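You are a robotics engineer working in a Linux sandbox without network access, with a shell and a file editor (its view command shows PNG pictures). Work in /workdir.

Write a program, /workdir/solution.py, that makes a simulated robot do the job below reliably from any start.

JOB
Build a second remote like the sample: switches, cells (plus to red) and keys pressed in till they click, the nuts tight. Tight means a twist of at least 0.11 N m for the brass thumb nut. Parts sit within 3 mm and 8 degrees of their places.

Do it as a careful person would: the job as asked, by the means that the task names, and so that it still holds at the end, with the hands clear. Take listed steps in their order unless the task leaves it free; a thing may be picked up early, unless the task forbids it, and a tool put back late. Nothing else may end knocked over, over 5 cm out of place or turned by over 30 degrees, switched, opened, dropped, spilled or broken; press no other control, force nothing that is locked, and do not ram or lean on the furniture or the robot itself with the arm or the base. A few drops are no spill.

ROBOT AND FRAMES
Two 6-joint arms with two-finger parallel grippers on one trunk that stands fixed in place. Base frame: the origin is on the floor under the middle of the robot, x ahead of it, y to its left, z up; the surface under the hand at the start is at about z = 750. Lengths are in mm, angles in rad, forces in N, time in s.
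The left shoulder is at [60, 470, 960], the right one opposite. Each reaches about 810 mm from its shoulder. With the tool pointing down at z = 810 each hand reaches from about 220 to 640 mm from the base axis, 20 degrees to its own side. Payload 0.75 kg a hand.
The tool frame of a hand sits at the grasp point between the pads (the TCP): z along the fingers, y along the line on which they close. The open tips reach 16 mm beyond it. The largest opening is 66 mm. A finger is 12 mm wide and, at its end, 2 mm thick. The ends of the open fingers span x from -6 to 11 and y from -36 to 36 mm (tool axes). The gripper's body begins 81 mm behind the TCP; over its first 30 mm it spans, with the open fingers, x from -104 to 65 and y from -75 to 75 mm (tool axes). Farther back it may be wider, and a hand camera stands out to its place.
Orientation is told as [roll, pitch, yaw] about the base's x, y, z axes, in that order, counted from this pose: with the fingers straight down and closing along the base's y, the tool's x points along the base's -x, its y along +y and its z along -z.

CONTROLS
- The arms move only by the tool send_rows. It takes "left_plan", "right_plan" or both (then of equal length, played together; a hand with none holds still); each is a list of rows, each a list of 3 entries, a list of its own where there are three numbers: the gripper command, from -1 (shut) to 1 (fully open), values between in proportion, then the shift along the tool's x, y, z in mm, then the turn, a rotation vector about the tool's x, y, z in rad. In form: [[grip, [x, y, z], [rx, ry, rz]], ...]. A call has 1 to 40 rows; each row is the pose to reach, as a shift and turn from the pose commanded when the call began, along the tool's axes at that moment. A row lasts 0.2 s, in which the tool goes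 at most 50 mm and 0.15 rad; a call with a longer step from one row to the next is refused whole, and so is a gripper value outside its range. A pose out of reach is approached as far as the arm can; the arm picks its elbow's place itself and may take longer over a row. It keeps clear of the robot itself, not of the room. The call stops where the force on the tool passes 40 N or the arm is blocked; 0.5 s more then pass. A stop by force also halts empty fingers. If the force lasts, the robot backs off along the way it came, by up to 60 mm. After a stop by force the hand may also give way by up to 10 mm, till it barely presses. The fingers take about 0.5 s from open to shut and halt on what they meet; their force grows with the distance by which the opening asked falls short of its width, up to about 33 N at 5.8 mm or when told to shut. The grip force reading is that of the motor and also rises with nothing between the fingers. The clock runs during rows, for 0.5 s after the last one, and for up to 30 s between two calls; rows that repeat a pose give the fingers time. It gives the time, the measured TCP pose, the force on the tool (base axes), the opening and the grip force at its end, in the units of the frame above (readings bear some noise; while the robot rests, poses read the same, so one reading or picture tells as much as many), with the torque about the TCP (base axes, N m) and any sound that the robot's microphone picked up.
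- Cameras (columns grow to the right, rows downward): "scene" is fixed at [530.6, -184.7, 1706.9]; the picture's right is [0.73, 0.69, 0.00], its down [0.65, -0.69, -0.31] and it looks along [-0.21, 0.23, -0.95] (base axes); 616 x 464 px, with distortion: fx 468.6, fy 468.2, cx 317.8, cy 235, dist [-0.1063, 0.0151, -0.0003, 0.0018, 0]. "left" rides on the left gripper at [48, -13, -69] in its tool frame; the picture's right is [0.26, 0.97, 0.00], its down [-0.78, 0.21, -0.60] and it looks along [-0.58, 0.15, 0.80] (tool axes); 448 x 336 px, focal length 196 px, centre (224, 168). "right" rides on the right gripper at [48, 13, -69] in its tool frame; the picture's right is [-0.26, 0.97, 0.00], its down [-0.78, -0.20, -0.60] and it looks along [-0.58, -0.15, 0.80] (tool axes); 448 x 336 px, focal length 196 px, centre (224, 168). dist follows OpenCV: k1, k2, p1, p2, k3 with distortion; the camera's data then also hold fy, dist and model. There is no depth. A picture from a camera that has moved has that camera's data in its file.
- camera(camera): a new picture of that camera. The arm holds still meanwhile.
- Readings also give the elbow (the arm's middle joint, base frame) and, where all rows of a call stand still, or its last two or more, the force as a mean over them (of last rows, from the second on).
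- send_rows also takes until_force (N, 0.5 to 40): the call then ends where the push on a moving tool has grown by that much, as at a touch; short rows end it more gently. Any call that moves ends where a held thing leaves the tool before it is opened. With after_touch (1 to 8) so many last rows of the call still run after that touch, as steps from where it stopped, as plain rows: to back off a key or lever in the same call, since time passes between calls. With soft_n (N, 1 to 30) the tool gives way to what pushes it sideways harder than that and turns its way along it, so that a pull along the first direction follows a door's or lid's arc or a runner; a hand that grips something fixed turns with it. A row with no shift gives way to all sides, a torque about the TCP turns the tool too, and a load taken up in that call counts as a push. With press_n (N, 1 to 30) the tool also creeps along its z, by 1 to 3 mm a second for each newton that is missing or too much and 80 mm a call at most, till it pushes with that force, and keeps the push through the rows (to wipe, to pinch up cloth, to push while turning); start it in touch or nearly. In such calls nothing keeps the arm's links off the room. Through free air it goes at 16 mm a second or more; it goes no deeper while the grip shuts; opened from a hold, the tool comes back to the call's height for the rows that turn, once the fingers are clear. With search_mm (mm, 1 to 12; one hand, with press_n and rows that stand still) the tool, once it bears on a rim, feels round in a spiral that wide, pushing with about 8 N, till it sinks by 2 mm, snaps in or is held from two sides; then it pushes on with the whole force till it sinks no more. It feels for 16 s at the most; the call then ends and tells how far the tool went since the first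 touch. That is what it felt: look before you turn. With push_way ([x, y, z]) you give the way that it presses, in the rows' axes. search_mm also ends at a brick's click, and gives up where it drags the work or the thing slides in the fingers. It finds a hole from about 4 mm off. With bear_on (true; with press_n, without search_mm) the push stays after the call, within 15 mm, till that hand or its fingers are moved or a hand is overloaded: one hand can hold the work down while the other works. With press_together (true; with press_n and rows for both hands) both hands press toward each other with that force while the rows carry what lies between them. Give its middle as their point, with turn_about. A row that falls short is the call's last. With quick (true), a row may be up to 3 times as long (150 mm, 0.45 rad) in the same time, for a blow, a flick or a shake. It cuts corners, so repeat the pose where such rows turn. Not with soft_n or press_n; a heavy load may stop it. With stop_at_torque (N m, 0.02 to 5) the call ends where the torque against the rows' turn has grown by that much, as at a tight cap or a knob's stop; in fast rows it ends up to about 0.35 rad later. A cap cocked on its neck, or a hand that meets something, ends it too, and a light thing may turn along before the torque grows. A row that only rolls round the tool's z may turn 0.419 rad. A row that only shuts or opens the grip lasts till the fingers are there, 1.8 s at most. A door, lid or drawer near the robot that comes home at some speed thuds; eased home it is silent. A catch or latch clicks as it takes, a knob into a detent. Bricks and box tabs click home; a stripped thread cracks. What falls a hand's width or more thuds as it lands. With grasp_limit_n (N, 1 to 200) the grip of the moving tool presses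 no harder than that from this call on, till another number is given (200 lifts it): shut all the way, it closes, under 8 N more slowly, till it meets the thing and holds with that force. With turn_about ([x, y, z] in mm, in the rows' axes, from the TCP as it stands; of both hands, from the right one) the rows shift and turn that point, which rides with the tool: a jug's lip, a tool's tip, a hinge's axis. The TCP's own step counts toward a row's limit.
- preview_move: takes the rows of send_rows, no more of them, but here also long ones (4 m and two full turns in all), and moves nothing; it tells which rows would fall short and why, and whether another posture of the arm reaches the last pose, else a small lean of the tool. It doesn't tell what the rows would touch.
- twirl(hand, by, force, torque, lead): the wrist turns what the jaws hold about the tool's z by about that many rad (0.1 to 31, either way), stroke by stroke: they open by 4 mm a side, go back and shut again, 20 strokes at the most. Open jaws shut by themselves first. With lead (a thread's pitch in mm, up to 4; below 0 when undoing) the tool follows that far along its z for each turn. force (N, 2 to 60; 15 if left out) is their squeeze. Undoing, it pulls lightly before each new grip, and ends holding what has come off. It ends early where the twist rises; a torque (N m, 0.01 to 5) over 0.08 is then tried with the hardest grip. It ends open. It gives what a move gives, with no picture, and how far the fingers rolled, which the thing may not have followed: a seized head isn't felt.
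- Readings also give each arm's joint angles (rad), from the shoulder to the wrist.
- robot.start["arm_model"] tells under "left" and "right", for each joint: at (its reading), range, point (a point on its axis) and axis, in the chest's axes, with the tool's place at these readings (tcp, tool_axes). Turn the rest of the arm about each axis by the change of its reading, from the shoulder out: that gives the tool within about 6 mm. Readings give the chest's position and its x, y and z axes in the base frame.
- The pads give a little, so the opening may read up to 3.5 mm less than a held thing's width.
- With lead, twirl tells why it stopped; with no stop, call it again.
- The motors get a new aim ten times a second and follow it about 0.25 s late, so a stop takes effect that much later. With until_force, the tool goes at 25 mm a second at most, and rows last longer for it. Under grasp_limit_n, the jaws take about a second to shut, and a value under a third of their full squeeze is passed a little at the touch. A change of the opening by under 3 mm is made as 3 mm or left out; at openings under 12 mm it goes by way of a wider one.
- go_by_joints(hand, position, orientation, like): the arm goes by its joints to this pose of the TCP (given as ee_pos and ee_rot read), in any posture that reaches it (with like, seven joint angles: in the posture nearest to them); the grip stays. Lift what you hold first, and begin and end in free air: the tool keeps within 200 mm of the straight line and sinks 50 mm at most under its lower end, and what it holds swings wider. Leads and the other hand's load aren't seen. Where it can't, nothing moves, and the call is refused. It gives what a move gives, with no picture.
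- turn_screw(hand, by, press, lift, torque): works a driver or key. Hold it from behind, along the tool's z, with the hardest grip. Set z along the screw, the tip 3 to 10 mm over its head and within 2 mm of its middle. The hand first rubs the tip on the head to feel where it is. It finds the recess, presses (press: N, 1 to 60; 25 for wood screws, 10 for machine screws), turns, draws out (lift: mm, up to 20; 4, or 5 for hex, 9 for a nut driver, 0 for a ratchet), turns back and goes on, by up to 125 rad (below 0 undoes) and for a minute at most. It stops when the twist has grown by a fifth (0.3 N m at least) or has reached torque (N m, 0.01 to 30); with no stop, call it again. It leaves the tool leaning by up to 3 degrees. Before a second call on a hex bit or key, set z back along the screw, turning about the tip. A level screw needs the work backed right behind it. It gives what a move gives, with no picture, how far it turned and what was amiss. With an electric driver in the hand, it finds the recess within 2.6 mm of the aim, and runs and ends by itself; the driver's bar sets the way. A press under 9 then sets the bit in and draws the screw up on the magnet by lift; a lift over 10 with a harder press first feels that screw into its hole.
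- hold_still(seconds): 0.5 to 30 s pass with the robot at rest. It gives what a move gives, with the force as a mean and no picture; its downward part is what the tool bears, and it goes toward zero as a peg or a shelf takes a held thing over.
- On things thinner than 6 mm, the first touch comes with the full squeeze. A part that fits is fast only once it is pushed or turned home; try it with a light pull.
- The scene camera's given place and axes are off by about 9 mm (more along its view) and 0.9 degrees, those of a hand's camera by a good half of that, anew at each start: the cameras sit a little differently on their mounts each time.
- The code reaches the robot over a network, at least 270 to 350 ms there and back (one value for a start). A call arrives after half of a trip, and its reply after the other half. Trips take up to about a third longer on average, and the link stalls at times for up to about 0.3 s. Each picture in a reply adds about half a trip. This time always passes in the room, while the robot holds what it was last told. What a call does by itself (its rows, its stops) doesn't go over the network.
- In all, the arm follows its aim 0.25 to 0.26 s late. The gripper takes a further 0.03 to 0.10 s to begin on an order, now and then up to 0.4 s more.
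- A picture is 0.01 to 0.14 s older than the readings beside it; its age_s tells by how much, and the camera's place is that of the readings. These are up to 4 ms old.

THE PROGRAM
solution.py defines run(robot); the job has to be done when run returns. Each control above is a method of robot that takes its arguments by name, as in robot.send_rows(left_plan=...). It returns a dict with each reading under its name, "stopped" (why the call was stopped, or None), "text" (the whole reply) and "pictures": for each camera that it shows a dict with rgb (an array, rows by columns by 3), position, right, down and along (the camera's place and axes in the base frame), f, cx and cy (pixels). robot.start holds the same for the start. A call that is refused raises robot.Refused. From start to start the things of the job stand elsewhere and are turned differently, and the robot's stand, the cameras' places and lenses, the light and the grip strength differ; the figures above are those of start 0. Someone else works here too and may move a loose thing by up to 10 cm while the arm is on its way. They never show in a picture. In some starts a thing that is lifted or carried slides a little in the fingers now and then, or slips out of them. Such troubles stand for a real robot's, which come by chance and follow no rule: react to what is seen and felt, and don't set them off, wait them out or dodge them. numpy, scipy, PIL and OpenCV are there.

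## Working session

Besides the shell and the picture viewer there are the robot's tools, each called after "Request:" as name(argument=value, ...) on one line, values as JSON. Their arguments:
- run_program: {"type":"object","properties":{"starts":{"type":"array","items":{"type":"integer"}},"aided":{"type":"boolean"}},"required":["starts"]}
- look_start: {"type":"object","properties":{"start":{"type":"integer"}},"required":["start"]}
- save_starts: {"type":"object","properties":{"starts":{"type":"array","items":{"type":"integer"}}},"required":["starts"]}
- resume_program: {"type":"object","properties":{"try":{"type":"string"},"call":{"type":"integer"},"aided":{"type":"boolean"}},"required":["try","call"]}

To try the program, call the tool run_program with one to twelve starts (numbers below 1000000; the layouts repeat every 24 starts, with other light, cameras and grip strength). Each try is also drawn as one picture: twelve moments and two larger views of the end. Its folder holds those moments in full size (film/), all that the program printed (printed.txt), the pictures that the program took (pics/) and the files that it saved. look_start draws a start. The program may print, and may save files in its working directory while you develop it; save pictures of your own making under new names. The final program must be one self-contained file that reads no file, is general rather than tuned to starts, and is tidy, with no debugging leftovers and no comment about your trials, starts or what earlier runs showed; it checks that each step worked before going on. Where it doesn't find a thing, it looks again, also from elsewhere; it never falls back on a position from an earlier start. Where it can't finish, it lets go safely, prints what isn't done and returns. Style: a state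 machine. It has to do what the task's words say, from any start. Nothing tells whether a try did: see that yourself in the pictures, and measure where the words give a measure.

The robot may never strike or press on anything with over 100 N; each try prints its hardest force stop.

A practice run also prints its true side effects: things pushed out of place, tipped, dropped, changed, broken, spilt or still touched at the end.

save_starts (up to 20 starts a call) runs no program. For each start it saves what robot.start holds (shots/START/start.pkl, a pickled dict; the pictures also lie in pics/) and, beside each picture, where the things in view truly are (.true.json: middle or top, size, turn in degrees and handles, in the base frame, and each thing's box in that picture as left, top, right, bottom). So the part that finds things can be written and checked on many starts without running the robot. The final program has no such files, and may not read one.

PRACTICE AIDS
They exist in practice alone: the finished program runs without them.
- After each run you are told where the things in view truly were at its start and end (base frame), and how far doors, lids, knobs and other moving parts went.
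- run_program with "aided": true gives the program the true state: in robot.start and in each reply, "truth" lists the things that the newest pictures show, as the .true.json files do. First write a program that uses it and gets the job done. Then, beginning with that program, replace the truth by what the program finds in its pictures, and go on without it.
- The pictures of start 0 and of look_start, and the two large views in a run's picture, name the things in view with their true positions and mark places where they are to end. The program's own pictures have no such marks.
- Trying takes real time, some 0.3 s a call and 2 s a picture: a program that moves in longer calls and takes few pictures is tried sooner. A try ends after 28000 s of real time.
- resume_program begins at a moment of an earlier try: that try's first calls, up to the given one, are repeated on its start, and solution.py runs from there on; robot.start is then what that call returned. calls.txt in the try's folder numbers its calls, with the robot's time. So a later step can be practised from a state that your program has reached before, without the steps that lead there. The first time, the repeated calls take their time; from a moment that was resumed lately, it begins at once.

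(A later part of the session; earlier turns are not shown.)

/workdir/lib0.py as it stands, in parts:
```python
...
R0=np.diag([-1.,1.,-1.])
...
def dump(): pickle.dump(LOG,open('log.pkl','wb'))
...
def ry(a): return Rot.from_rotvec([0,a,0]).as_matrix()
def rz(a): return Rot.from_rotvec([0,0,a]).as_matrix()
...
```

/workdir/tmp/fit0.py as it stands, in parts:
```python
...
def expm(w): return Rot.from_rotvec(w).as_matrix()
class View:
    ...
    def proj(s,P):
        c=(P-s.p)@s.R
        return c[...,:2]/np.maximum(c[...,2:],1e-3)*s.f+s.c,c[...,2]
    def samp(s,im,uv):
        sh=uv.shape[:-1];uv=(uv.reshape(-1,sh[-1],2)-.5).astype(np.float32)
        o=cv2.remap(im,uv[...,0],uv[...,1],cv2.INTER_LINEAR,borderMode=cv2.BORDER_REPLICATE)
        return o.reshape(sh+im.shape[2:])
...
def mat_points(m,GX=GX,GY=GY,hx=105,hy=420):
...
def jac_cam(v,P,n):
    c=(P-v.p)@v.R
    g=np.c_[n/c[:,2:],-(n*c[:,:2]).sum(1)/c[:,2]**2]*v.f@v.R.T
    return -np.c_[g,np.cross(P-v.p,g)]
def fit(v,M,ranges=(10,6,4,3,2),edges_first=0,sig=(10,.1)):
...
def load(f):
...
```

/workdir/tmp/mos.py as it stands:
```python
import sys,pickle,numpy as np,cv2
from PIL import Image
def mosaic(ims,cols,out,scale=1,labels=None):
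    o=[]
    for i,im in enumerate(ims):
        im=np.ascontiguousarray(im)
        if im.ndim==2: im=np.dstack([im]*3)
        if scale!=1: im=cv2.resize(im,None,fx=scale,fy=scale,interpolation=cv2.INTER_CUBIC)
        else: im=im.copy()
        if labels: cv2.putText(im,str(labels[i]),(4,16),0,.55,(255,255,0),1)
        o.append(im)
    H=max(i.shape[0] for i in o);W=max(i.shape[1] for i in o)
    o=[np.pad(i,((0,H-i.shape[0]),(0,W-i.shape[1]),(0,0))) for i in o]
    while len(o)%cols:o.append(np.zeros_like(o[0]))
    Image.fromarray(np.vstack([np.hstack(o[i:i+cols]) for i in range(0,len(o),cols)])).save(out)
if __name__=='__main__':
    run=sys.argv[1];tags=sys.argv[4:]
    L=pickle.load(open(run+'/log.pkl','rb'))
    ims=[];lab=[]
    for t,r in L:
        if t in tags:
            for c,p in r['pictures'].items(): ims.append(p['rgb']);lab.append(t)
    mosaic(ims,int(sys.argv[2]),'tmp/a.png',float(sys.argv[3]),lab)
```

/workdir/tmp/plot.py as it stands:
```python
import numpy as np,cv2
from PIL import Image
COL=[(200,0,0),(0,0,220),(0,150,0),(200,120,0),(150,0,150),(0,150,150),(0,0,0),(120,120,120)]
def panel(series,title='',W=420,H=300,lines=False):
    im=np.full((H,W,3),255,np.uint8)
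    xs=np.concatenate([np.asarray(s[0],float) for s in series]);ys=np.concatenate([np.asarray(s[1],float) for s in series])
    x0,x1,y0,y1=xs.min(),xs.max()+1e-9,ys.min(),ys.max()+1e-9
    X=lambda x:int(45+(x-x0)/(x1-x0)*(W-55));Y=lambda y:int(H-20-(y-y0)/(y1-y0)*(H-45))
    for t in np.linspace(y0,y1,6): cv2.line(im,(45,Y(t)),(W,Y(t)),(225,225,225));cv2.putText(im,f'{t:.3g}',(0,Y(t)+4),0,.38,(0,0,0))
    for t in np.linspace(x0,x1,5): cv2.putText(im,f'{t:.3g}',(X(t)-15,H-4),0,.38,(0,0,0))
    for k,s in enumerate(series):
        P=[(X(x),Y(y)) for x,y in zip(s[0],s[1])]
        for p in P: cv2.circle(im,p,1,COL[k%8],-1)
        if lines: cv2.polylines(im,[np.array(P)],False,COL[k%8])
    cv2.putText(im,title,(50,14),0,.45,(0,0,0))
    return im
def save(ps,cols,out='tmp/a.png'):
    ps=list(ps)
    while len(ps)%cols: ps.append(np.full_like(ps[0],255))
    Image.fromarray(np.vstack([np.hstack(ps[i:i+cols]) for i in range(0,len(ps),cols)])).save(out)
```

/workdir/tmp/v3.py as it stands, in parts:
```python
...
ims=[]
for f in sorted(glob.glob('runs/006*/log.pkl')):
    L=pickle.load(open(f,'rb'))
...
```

View /workdir/tmp/a.png

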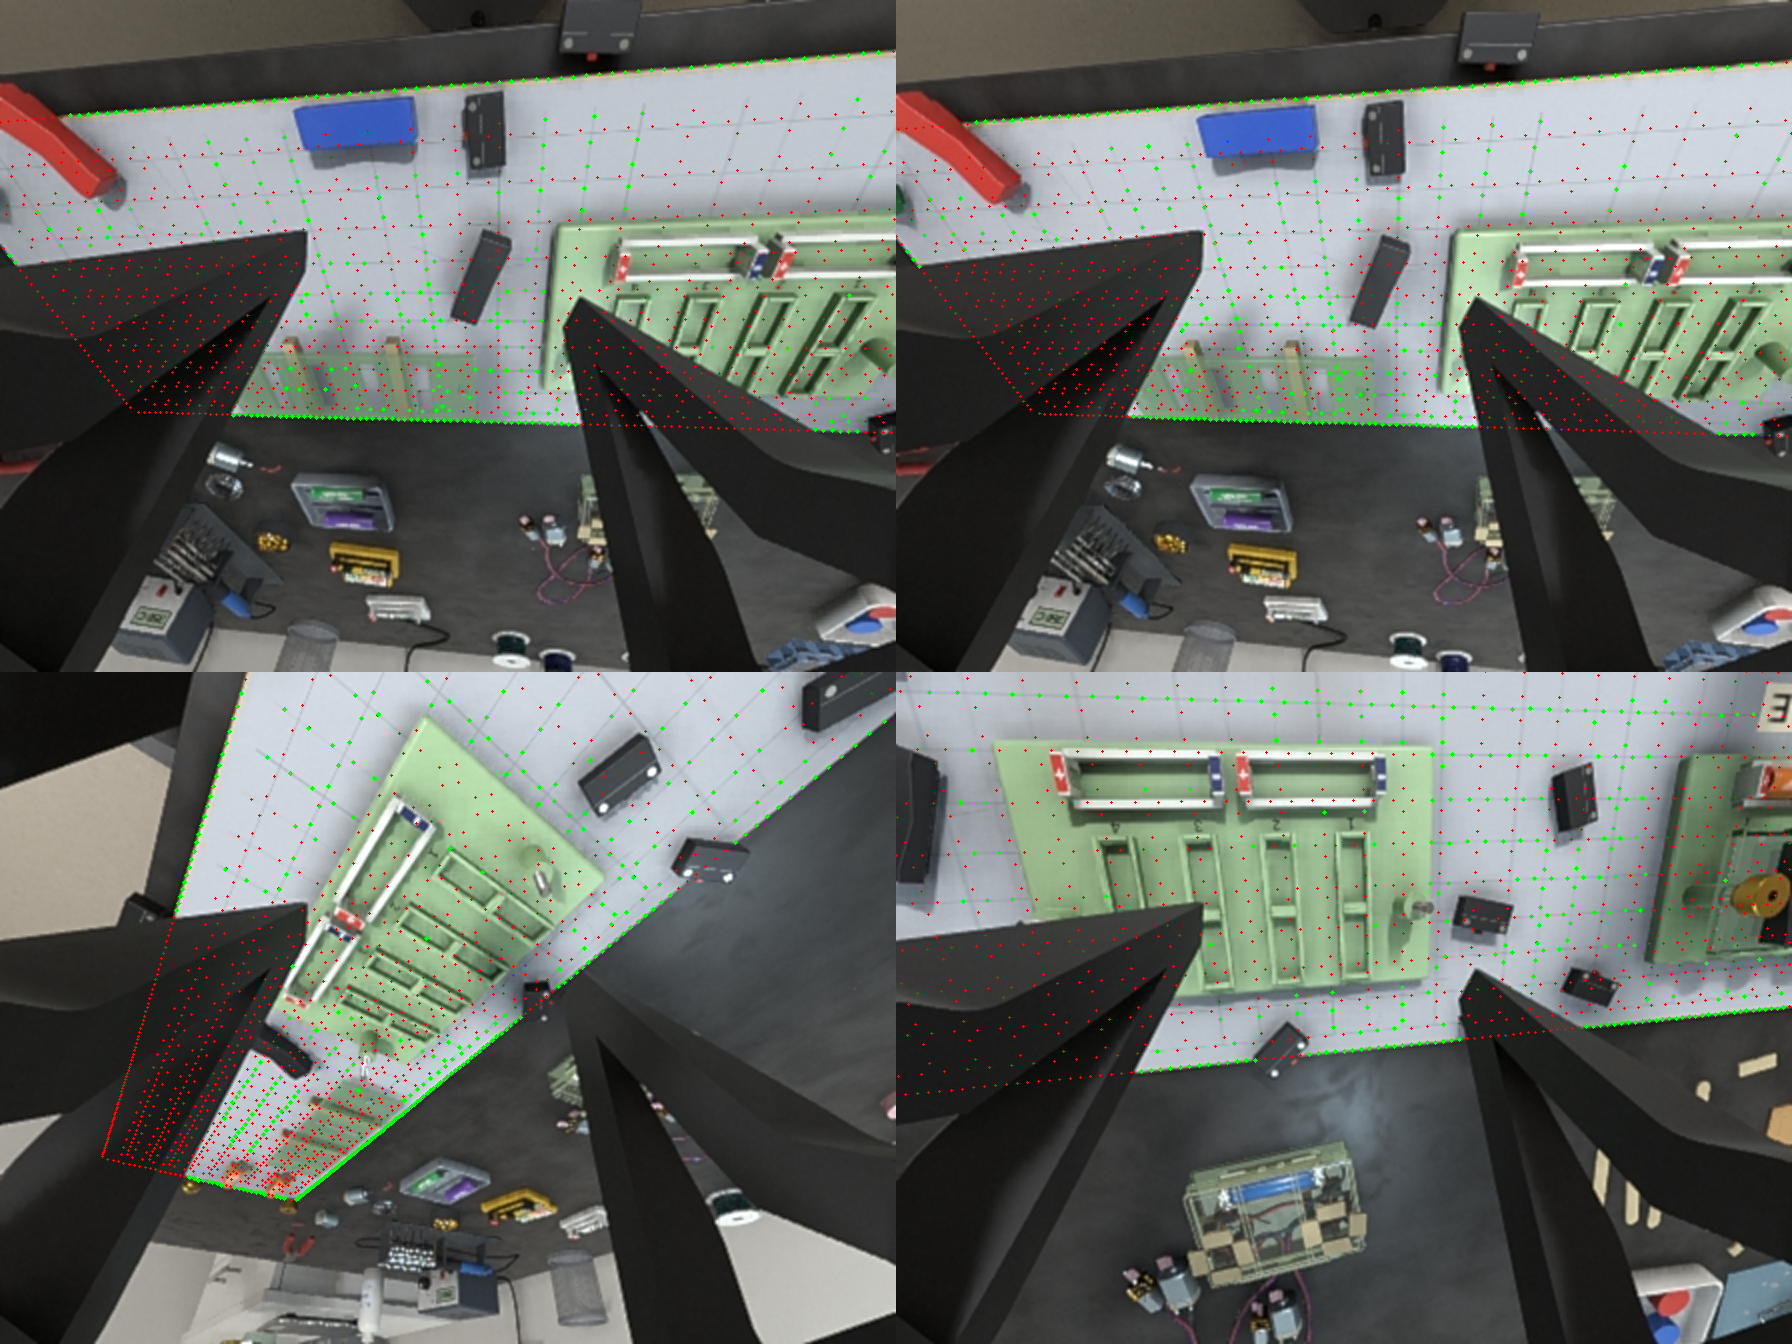

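```bash
cd /workdir; cat > tmp/fit1.py <<'E'
from fit0 import *
import os
rs=np.random.default_rng(0)
ALL=[]
for f in sorted(glob.glob('runs/006*/log.pkl')):
    S,m,V=load(f);M=mat_points(m)
    for v in V:
        best=(0,v.p0,v.R0)
        for k in range(8):
            v.p=v.p0+rs.normal(0,2,3)*(k>0);v.R=expm(rs.normal(0,.025,3)*(k>0))@v.R0
            if k==1 and 'lastd' in dir(): v.R=v.R0@lastd;v.p=v.p0
            sc,r=fit(v,M,(20,10,6,4,3,2) if k%2==0 else (8,5,3,2),2*(k%2==0),sig=(3,.05))
            sc*=np.linalg.norm(v.p-v.p0)<12
            if sc>best[0]: best=(sc,v.p,v.R)
        v.p,v.R=best[1:3];sc,r=fit(v,M,(3,3));lastd=v.R0.T@v.R
        if sc>100: ALL.append(dict(f=f,i=V.index(v),h=v.h,q=v.q,qc=v.qc,p=v.p,R=v.R,p0=v.p0,R0=v.R0,m=m,sc=sc,meas=v.meas))
    print(f,len(ALL))
pickle.dump(ALL,open('tmp/poses.pkl','wb'))
E
cd /workdir; export PYTHONPATH=tmp; time python3 tmp/fit1.py
cat > tmp/fit2.py <<'E'
from fit0 import *
ALL=pickle.load(open('tmp/poses.pkl','rb'))
VV={f:load(f)[2] for f in set(a['f'] for a in ALL)}
off=np.zeros(55)
for it in range(5):
    H=np.zeros((55,55));g=np.zeros(55);rr=[]
    for a in ALL:
        v=VV[a['f']][a['i']];v.p,v.R=a['p'],a['R']
        P,N,K,I=mat_points(a['m']);P=P+N*off[I,None]
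        sc,r=fit(v,(P,N,K,I),(4 if it<2 else 2,),sig=(10,.1))
        if r is None: continue
        a['p'],a['R'],a['cov'],a['sc']=v.p,v.R,v.cov,sc
        idx,uv,n,w,r=v.meas;J=jac_cam(v,P[idx],n)
        B=np.zeros((len(idx),55));B[np.arange(len(idx)),I[idx]]=-(J[:,:3]*N[idx]).sum(1)
        W=w/(1+(r/[1.5,1,.6,.4,.4][it])**2)**2
        A=np.linalg.inv(J.T@(J*W[:,None])+1e-3*np.eye(6));JB=J.T@(B*W[:,None])
        H+=B.T@(B*W[:,None])-JB.T@A@JB;g+=B.T@(W*r)-JB.T@A@(J.T@(W*r));rr+=list(r[w>.8])
    off+=np.linalg.solve(H+.5*np.eye(55),g-.5*off);print(np.median(np.abs(rr)))
print(off[:10]);print(off[10:51]);print(off[51:]);print(np.diag(H).astype(int))
pickle.dump(ALL,open('tmp/poses2.pkl','wb'));np.save('tmp/off.npy',off)
E
time python3 tmp/fit2.py
```

```text
Traceback (most recent call last):
  File "/workdir/tmp/fit1.py", line 1, in <module>
    from fit0 import *
  File "/workdir/tmp/fit0.py", line 1, in <module>
    import pickle,sys,glob,numpy as np,cv2
ModuleNotFoundError: No module named 'cv2'

real	0m0.201s
user	0m0.169s
sys	0m0.042s
Traceback (most recent call last):
  File "/workdir/tmp/fit2.py", line 1, in <module>
    from fit0 import *
  File "/workdir/tmp/fit0.py", line 1, in <module>
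    import pickle,sys,glob,numpy as np,cv2
ModuleNotFoundError: No module named 'cv2'

real	0m0.120s
user	0m0.156s
sys	0m0.017s
```

```bash
cd /workdir; export OMP_NUM_THREADS=1 OPENBLAS_NUM_THREADS=1; time python3 tmp/fit1.py; time python3 tmp/fit2.py
```

```text
runs/006_start24/log.pkl 59
runs/006_start25/log.pkl 109
runs/006_start26/log.pkl 171
runs/006_start27/log.pkl 222
runs/006_start28/log.pkl 282
runs/006_start30/log.pkl 344
runs/006_start37/log.pkl 403
runs/006_start38/log.pkl 455
0.19123155474555578
0.12436006925545612
0.09793721929758496
0.09598835851438414
0.09509947711956654
[ 0.89  0.68  0.48  0.28  0.09 -0.11 -0.3  -0.5  -0.7  -0.94]
[ 0.5   0.18 -0.21 -0.02 -0.37  0.27  0.22 -0.18  0.12 -0.26 -0.44  0.29  0.    0.15 -0.3  -0.52  0.32  0.1  -0.18 -0.22 -0.42  0.37  0.18 -0.23 -0.05 -0.33  0.29  0.38  0.05  0.07 -0.3  -0.5   0.5
  0.2   0.03 -0.2  -0.44  0.63  0.37 -0.14 -0.2 ]
[-0.45 -0.35  0.27  0.57]
[5811 7372 5264 5122 5397 5066 3311 3460 3260 4283  371  676  310  591  875   87  727  677  727 1062  273  792  892  295 1304  764  459  584  117  644  624  446  852  435  913 1466  190 1867 1478
 1137 1698  326  405  382   72  235  110  135  177   34  136 5763 5779  812  260]
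real	1m52.436s
user	1m48.375s
sys	0m8.080s

real	0m23.331s
user	0m17.952s
sys	0m3.702s
```

```bash
cd /workdir; export OMP_NUM_THREADS=1 OPENBLAS_NUM_THREADS=1; cat > tmp/fit3.py <<'E'
from fit0 import *
from plot import *
ALL=pickle.load(open('tmp/poses2.pkl','rb'))
def frames(h,q):
    s=-1 if h=='left' else 1
    p0=np.array([60,-470.*s,960]);R=rz(s*q[0]);O=[p0,p0];A=[np.array([0,0,s*1.]),R[:,1]]
    R=R@ry(q[1]);p=p0+R@[59.55,0,300];O.append(p);A.append(R[:,1]);R=R@ry(q[2]);p=p+R@[0,0,300]
    O+=[p]*3;A.append(s*R[:,2]);R=R@rz(s*q[3]);A.append(R[:,1]);R=R@ry(q[4]);A.append(s*R[:,2]);R=R@rz(s*q[5])
    return np.array(O),np.array(A),p+R@[0,0,200],R
if __name__=='__main__':
  ps=[]
  for f in sorted(set(a['f'] for a in ALL)):
    for h in('left','right'):
        D=[a for a in ALL if a['f']==f and a['h']==h and a['sc']>150]
        X=[];Y=[];W=[];DQ=[];LV=[]
        for a in D:
            O,A,p,R=frames(h,a['q'])
            y=np.r_[a['p']-a['p0'],Rot.from_matrix(a['R']@a['R0'].T).as_rotvec()]
            J=np.vstack([np.cross(A,a['p0']-O).T,A.T])
            com=p-R@[20,0,110]
            lev=-np.cross(A,com-O)[:,2]/300
            Mo=np.zeros((6,6));Mo[:3,:3]=R;Mo[3:,3:]=R
            sg=np.clip((a['q']-a['qc']-[0,.026*lev[1]*.6,.006,0,0,0])/.002,-1,1)
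            X.append(np.c_[Mo,J,J*lev,J*sg,np.r_[np.eye(3),np.zeros((3,3))],np.r_[a['p0']-a['m'],0,0,0]]);Y.append(y);DQ.append(np.linalg.solve(J,y));LV.append(lev)
        X=np.array(X);Y=np.array(Y);w=np.array([1,1,1,200,200,200.])/.5
        pr=np.r_[[4]*3,[.01]*3,[.02]*6,[.03]*6,[.01]*6,[.5]*3,.005]
        k=np.ones(len(D))
        for it in range(8):
            Xw=(X*w[None,:,None]*k[:,None,None]).reshape(-1,X.shape[2]);c=np.linalg.solve(Xw.T@Xw+np.diag(1/pr**2),Xw.T@(Y*w*k[:,None]).ravel())
            r=Y-X@c;k=1/np.sqrt(1+(((r*w)**2).sum(1)/16)**2)
        print(f[9:16],h[0],len(D),'res',np.median(np.abs(r),0)*1.5*[1,1,1,1e3,1e3,1e3],'mount',c[:3],np.round(c[3:6]*1e3),'off',np.round(c[6:12]*1e3),'flex',np.round(c[13:18]*1e3),'lash',np.round(c[18:24]*1e3),np.round(c[-1]*1e3,1))
        if len(ps)<12 and h=='left':
            DQ=np.array(DQ)*1e3;LV=np.array(LV);g=k>.2
            for j in range(6): ps.append(panel([(LV[g,j] if j else np.array([a['q'][0] for a in D])[g],DQ[g,j])],f'j{j}',300,260))
  save(ps,6)
E
python3 tmp/fit3.py
```

```text
start24 l 40 res [0.54 0.27 0.39 2.27 3.48 1.33] mount [ 1.12 -0.26  1.14] [-13.  -4.  -2.] off [  6.   6.   3. -19.  11.   6.] flex [ -2.  -9.  -2. -10.  -7.] lash [-0. -0.  0. -0.  0. -1.] 4.3
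start24 r 19 res [0.38 0.36 0.22 1.97 1.96 1.36] mount [-3.3  -2.08 11.09] [ 2.  2. 10.] off [ -3.   3. -13.   4.   2.  40.] flex [ -3.  18. -17. -33.  -4.] lash [-0.  0. -0.  0.  0.  0.] 1.2
start25 l 30 res [1.39 2.28 0.44 2.98 3.52 1.86] mount [ 1.73 -0.26 -5.32] [-4. -9. 18.] off [ 25. -23.  23. -36. -44. -71.] flex [ 6. -2. 12. -7.  3.] lash [-1. -1. -0. -0.  0.  1.] 3.6
start25 r 6 res [0.42 0.48 0.31 1.85 0.86 1.74] mount [-2.14 -4.36  5.45] [ 9.  1. -7.] off [  6.  30.   4. -47.  17. -34.] flex [ -5. -14.   9.  -4.  -2.] lash [-0. -0. -1.  1. -3.  7.] -0.6
start26 l 40 res [0.47 0.41 0.29 1.54 3.37 0.93] mount [-3.54  0.98  0.14] [ 1. -2.  6.] off [-18.  -4.  -5.  57. -30. -33.] flex [ -1.  11.  -4. -14.  -6.] lash [-0.  0.  0.  0.  0.  0.] 4.8
start26 r 22 res [0.6  0.46 0.31 1.73 2.62 0.96] mount [ 5.06  0.14 -2.49] [-4.  6. -2.] off [  9.   3.  -2. -31.  -2.  -8.] flex [ -1.   2. -13.  -1.   4.] lash [-0.  0. -0.  0. -0. -1.] 3.9
start27 l 40 res [0.4  0.51 0.39 1.41 3.17 1.42] mount [-4.29  0.31  6.33] [11.  1.  5.] off [-13.  -6.   6.  54. -26. -12.] flex [ -0.  -3.   3.   0. -20.] lash [-0. -0.  1. -0.  0.  0.] 4.6
start27 r 6 res [0.24 0.31 0.58 2.36 1.06 3.92] mount [-4.91  1.38 -1.71] [ 17.   1. -11.] off [ 19.  22. -12. -86.  17. -41.] flex [-10.   4.   2. -23.  -4.] lash [-0. -6.  0. -1.  1. -3.] -10.2
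start28 l 38 res [0.56 0.74 0.6  2.15 2.57 1.94] mount [-4.7  -5.75 -0.23] [ 1.  2. -8.] off [ -5.  -6.  13.  34. -12.  41.] flex [  1. -11.  -2. -12.  -5.] lash [-0.  0. -0.  0. -0. -0.] 4.8
start28 r 15 res [2.35 2.11 2.34 1.95 4.01 2.25] mount [ 0.06 -3.1   4.06] [-1. -8.  7.] off [ 10.  24.  11. -42. -44.  22.] flex [-9.  0. 16. 19. -0.] lash [ 2. -1. -3.  0. -1.  1.] 1.2
start30 l 40 res [0.8  0.31 0.47 1.26 2.8  0.63] mount [ 5.78 -0.86 -0.29] [ 7.  1. -2.] off [ 19.  10.  -9. -66.  14.  11.] flex [-0. -1. -5. -4. -6.] lash [-0.  0. -0.  0. -0. -0.] 3.3
start30 r 21 res [0.42 0.41 0.45 2.9  2.33 1.01] mount [-3.06  3.69  3.03] [-0. -4.  1.] off [ 11.  -5.   5. -29. -11.   8.] flex [ 3.  1.  3.  6. -5.] lash [-0. -0. -0. -1. -0. -1.] 2.9
start37 l 39 res [0.67 0.33 0.92 2.27 4.31 1.26] mount [-1.99  4.2   5.23] [-9. -0. -2.] off [-17.  -3.   7.  58.   3.   9.] flex [  0.  -2.  -2. -20.  -4.] lash [-0.  1.  0. -0. -1. -0.] 5.1
start37 r 20 res [0.59 0.57 0.78 1.95 2.76 1.07] mount [-2.03  2.58  1.33] [ 6.  2. -2.] off [  1.  -6.   5.   6. -16.  -8.] flex [-1.  3. 12. -3. -7.] lash [ 0.  0. -0.  1.  0. -0.] 2.5
start38 l 40 res [0.7  0.31 0.46 1.6  2.79 0.96] mount [-2.46  0.29  1.45] [ 5. -0. 11.] off [ 17.   2.   3. -50.   9. -48.] flex [ 1. -4.  9.  3.  4.] lash [ 0. -0. -0.  0.  0. -0.] 5.3
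start38 r 9 res [0.48 0.27 0.12 0.52 0.92 0.2 ] mount [ 0.81  5.02 -1.84] [ 5. -5. 13.] off [-17.   5.  -1.  36.  14.  60.] flex [ -5.   2.   1. -12.   2.] lash [ 1. -0. -0.  1. -0.  0.] 0.9
```

```bash
cd /workdir
cat > tmp/v5.py <<'E'
from fit0 import *
L=pickle.load(open('runs/005_start32/log.pkl','rb'))
P={t:r for t,r in L}
ims=[]
for t in('g1','g-0.2'):
    im=P[t]['pictures']['left']['rgb'].astype(float)
    im=np.clip(im/70,0,1)**.7*255
    im=cv2.resize(im.astype(np.uint8),None,fx=3,fy=3,interpolation=cv2.INTER_CUBIC)
    for x in range(0,448,20):
        for y in range(0,336,20): cv2.circle(im,(x*3,y*3),1,(255,0,0),-1)
        cv2.putText(im,str(x),(x*3,250),0,.4,(255,0,0))
    for y in range(0,336,20): cv2.putText(im,str(y),(660,y*3),0,.4,(255,0,0))
    ims.append(im[230:])
mosaic(ims,1,'tmp/a.png')
E
python3 tmp/v5.py
```

```text
(no output)
```

View /workdir/tmp/a.png

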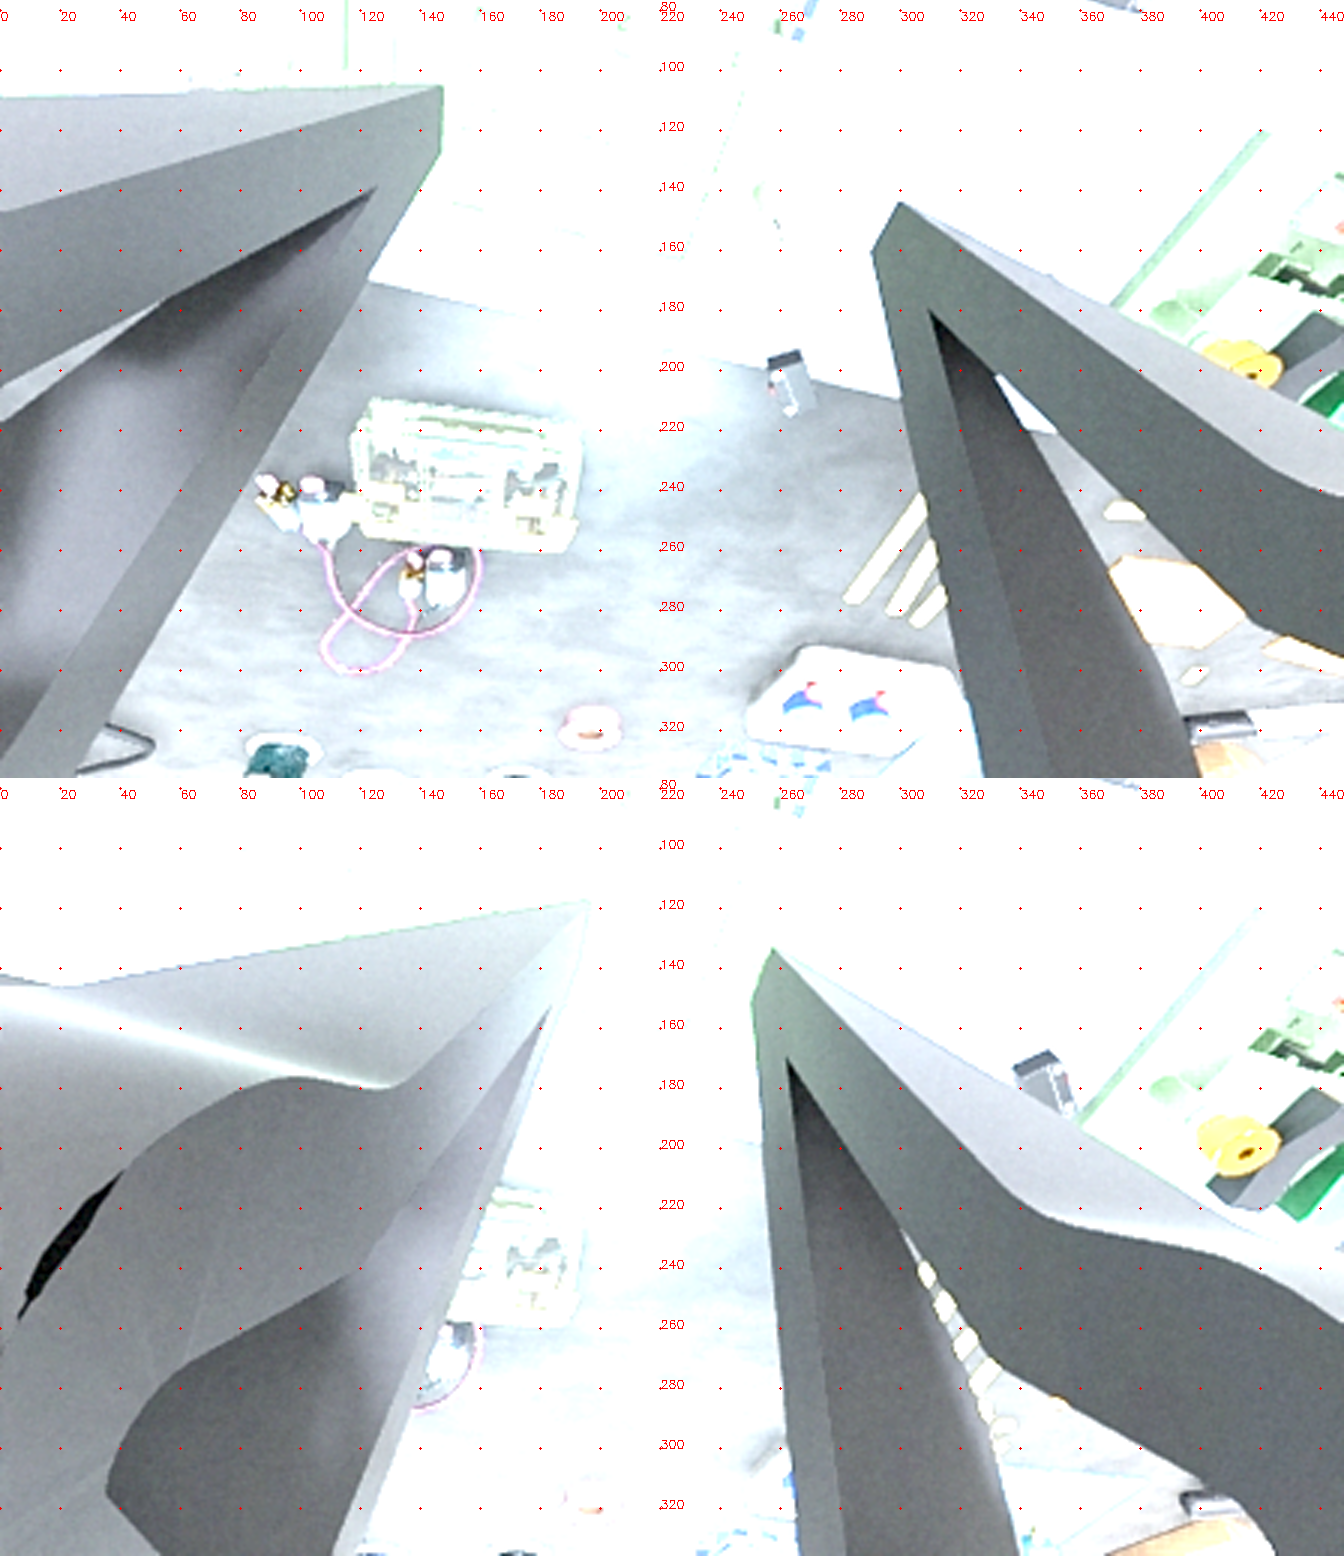

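```bash
cd /workdir; export OMP_NUM_THREADS=1 OPENBLAS_NUM_THREADS=1; cat > tmp/geo.py <<'E'
from fit0 import *
def views(runs=None,hand=None):
    ALL=pickle.load(open('tmp/poses2.pkl','rb'));VV={};out=[]
    for a in ALL:
        if runs and not any(r in a['f'] for r in runs): continue
        if a['sc']<150 or (hand and a['h']!=hand): continue
        if a['f'] not in VV: VV[a['f']]=load(a['f'])[2]
        v=VV[a['f']][a['i']];v.p=(a['p']-a['m'])*.996;v.R=a['R'];v.m=a['m'];v.run=a['f'];out.append(v)
    return out
def stack(V,box,z,k,axis=2,maxd=260):
    x0,x1,y0,y1=box
    X,Y=np.meshgrid(np.arange(x1-.5/k,x0,-1/k),np.arange(y1-.5/k,y0,-1/k),indexing='ij')
    P=np.dstack([X,Y,np.full_like(X,z)]);S=[]
    for v in V:
        uv,d=v.proj(P);ok=(uv>1).all(2)&(uv<v.c*2-1).all(2)&(d>0)&(np.linalg.norm(P-v.p,axis=2)<maxd)
        if ok.mean()<.05: continue
        im=v.samp(v.im,uv);ok&=im.max(2)>45;im[~ok]=np.nan;S.append(im)
    import warnings;warnings.simplefilter('ignore')
    return np.nan_to_num(np.nanmedian(S,0)).astype(np.uint8)
def axes(im,box,k,step=10):
    x0,x1,y0,y1=box;im=im.copy()
    for x in range(int(np.ceil(x0/step))*step,x1,step): cv2.putText(im,str(x),(12,int((x1-x)*k)+4),0,.4,(255,0,0));cv2.line(im,(0,int((x1-x)*k)),(10,int((x1-x)*k)),(255,0,0))
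    for y in range(int(np.ceil(y0/step))*step,y1,step): cv2.putText(im,str(y),(int((y1-y)*k)-8,22),0,.4,(255,0,0));cv2.line(im,(int((y1-y)*k),0),(int((y1-y)*k),10),(255,0,0))
    return im
if __name__=='__main__':
    V=views(['26','37','28'],'left');box=(-55,75,-100,100)
    ims=[axes(stack(V,box,z,4),box,4) for z in(6,9,12,15,18,22)]
    mosaic(ims,2,'tmp/a.png',labels=[6,9,12,15,18,22])
E
time python3 tmp/geo.py
```

```text
real	1m12.629s
user	1m5.091s
sys	0m8.197s
```

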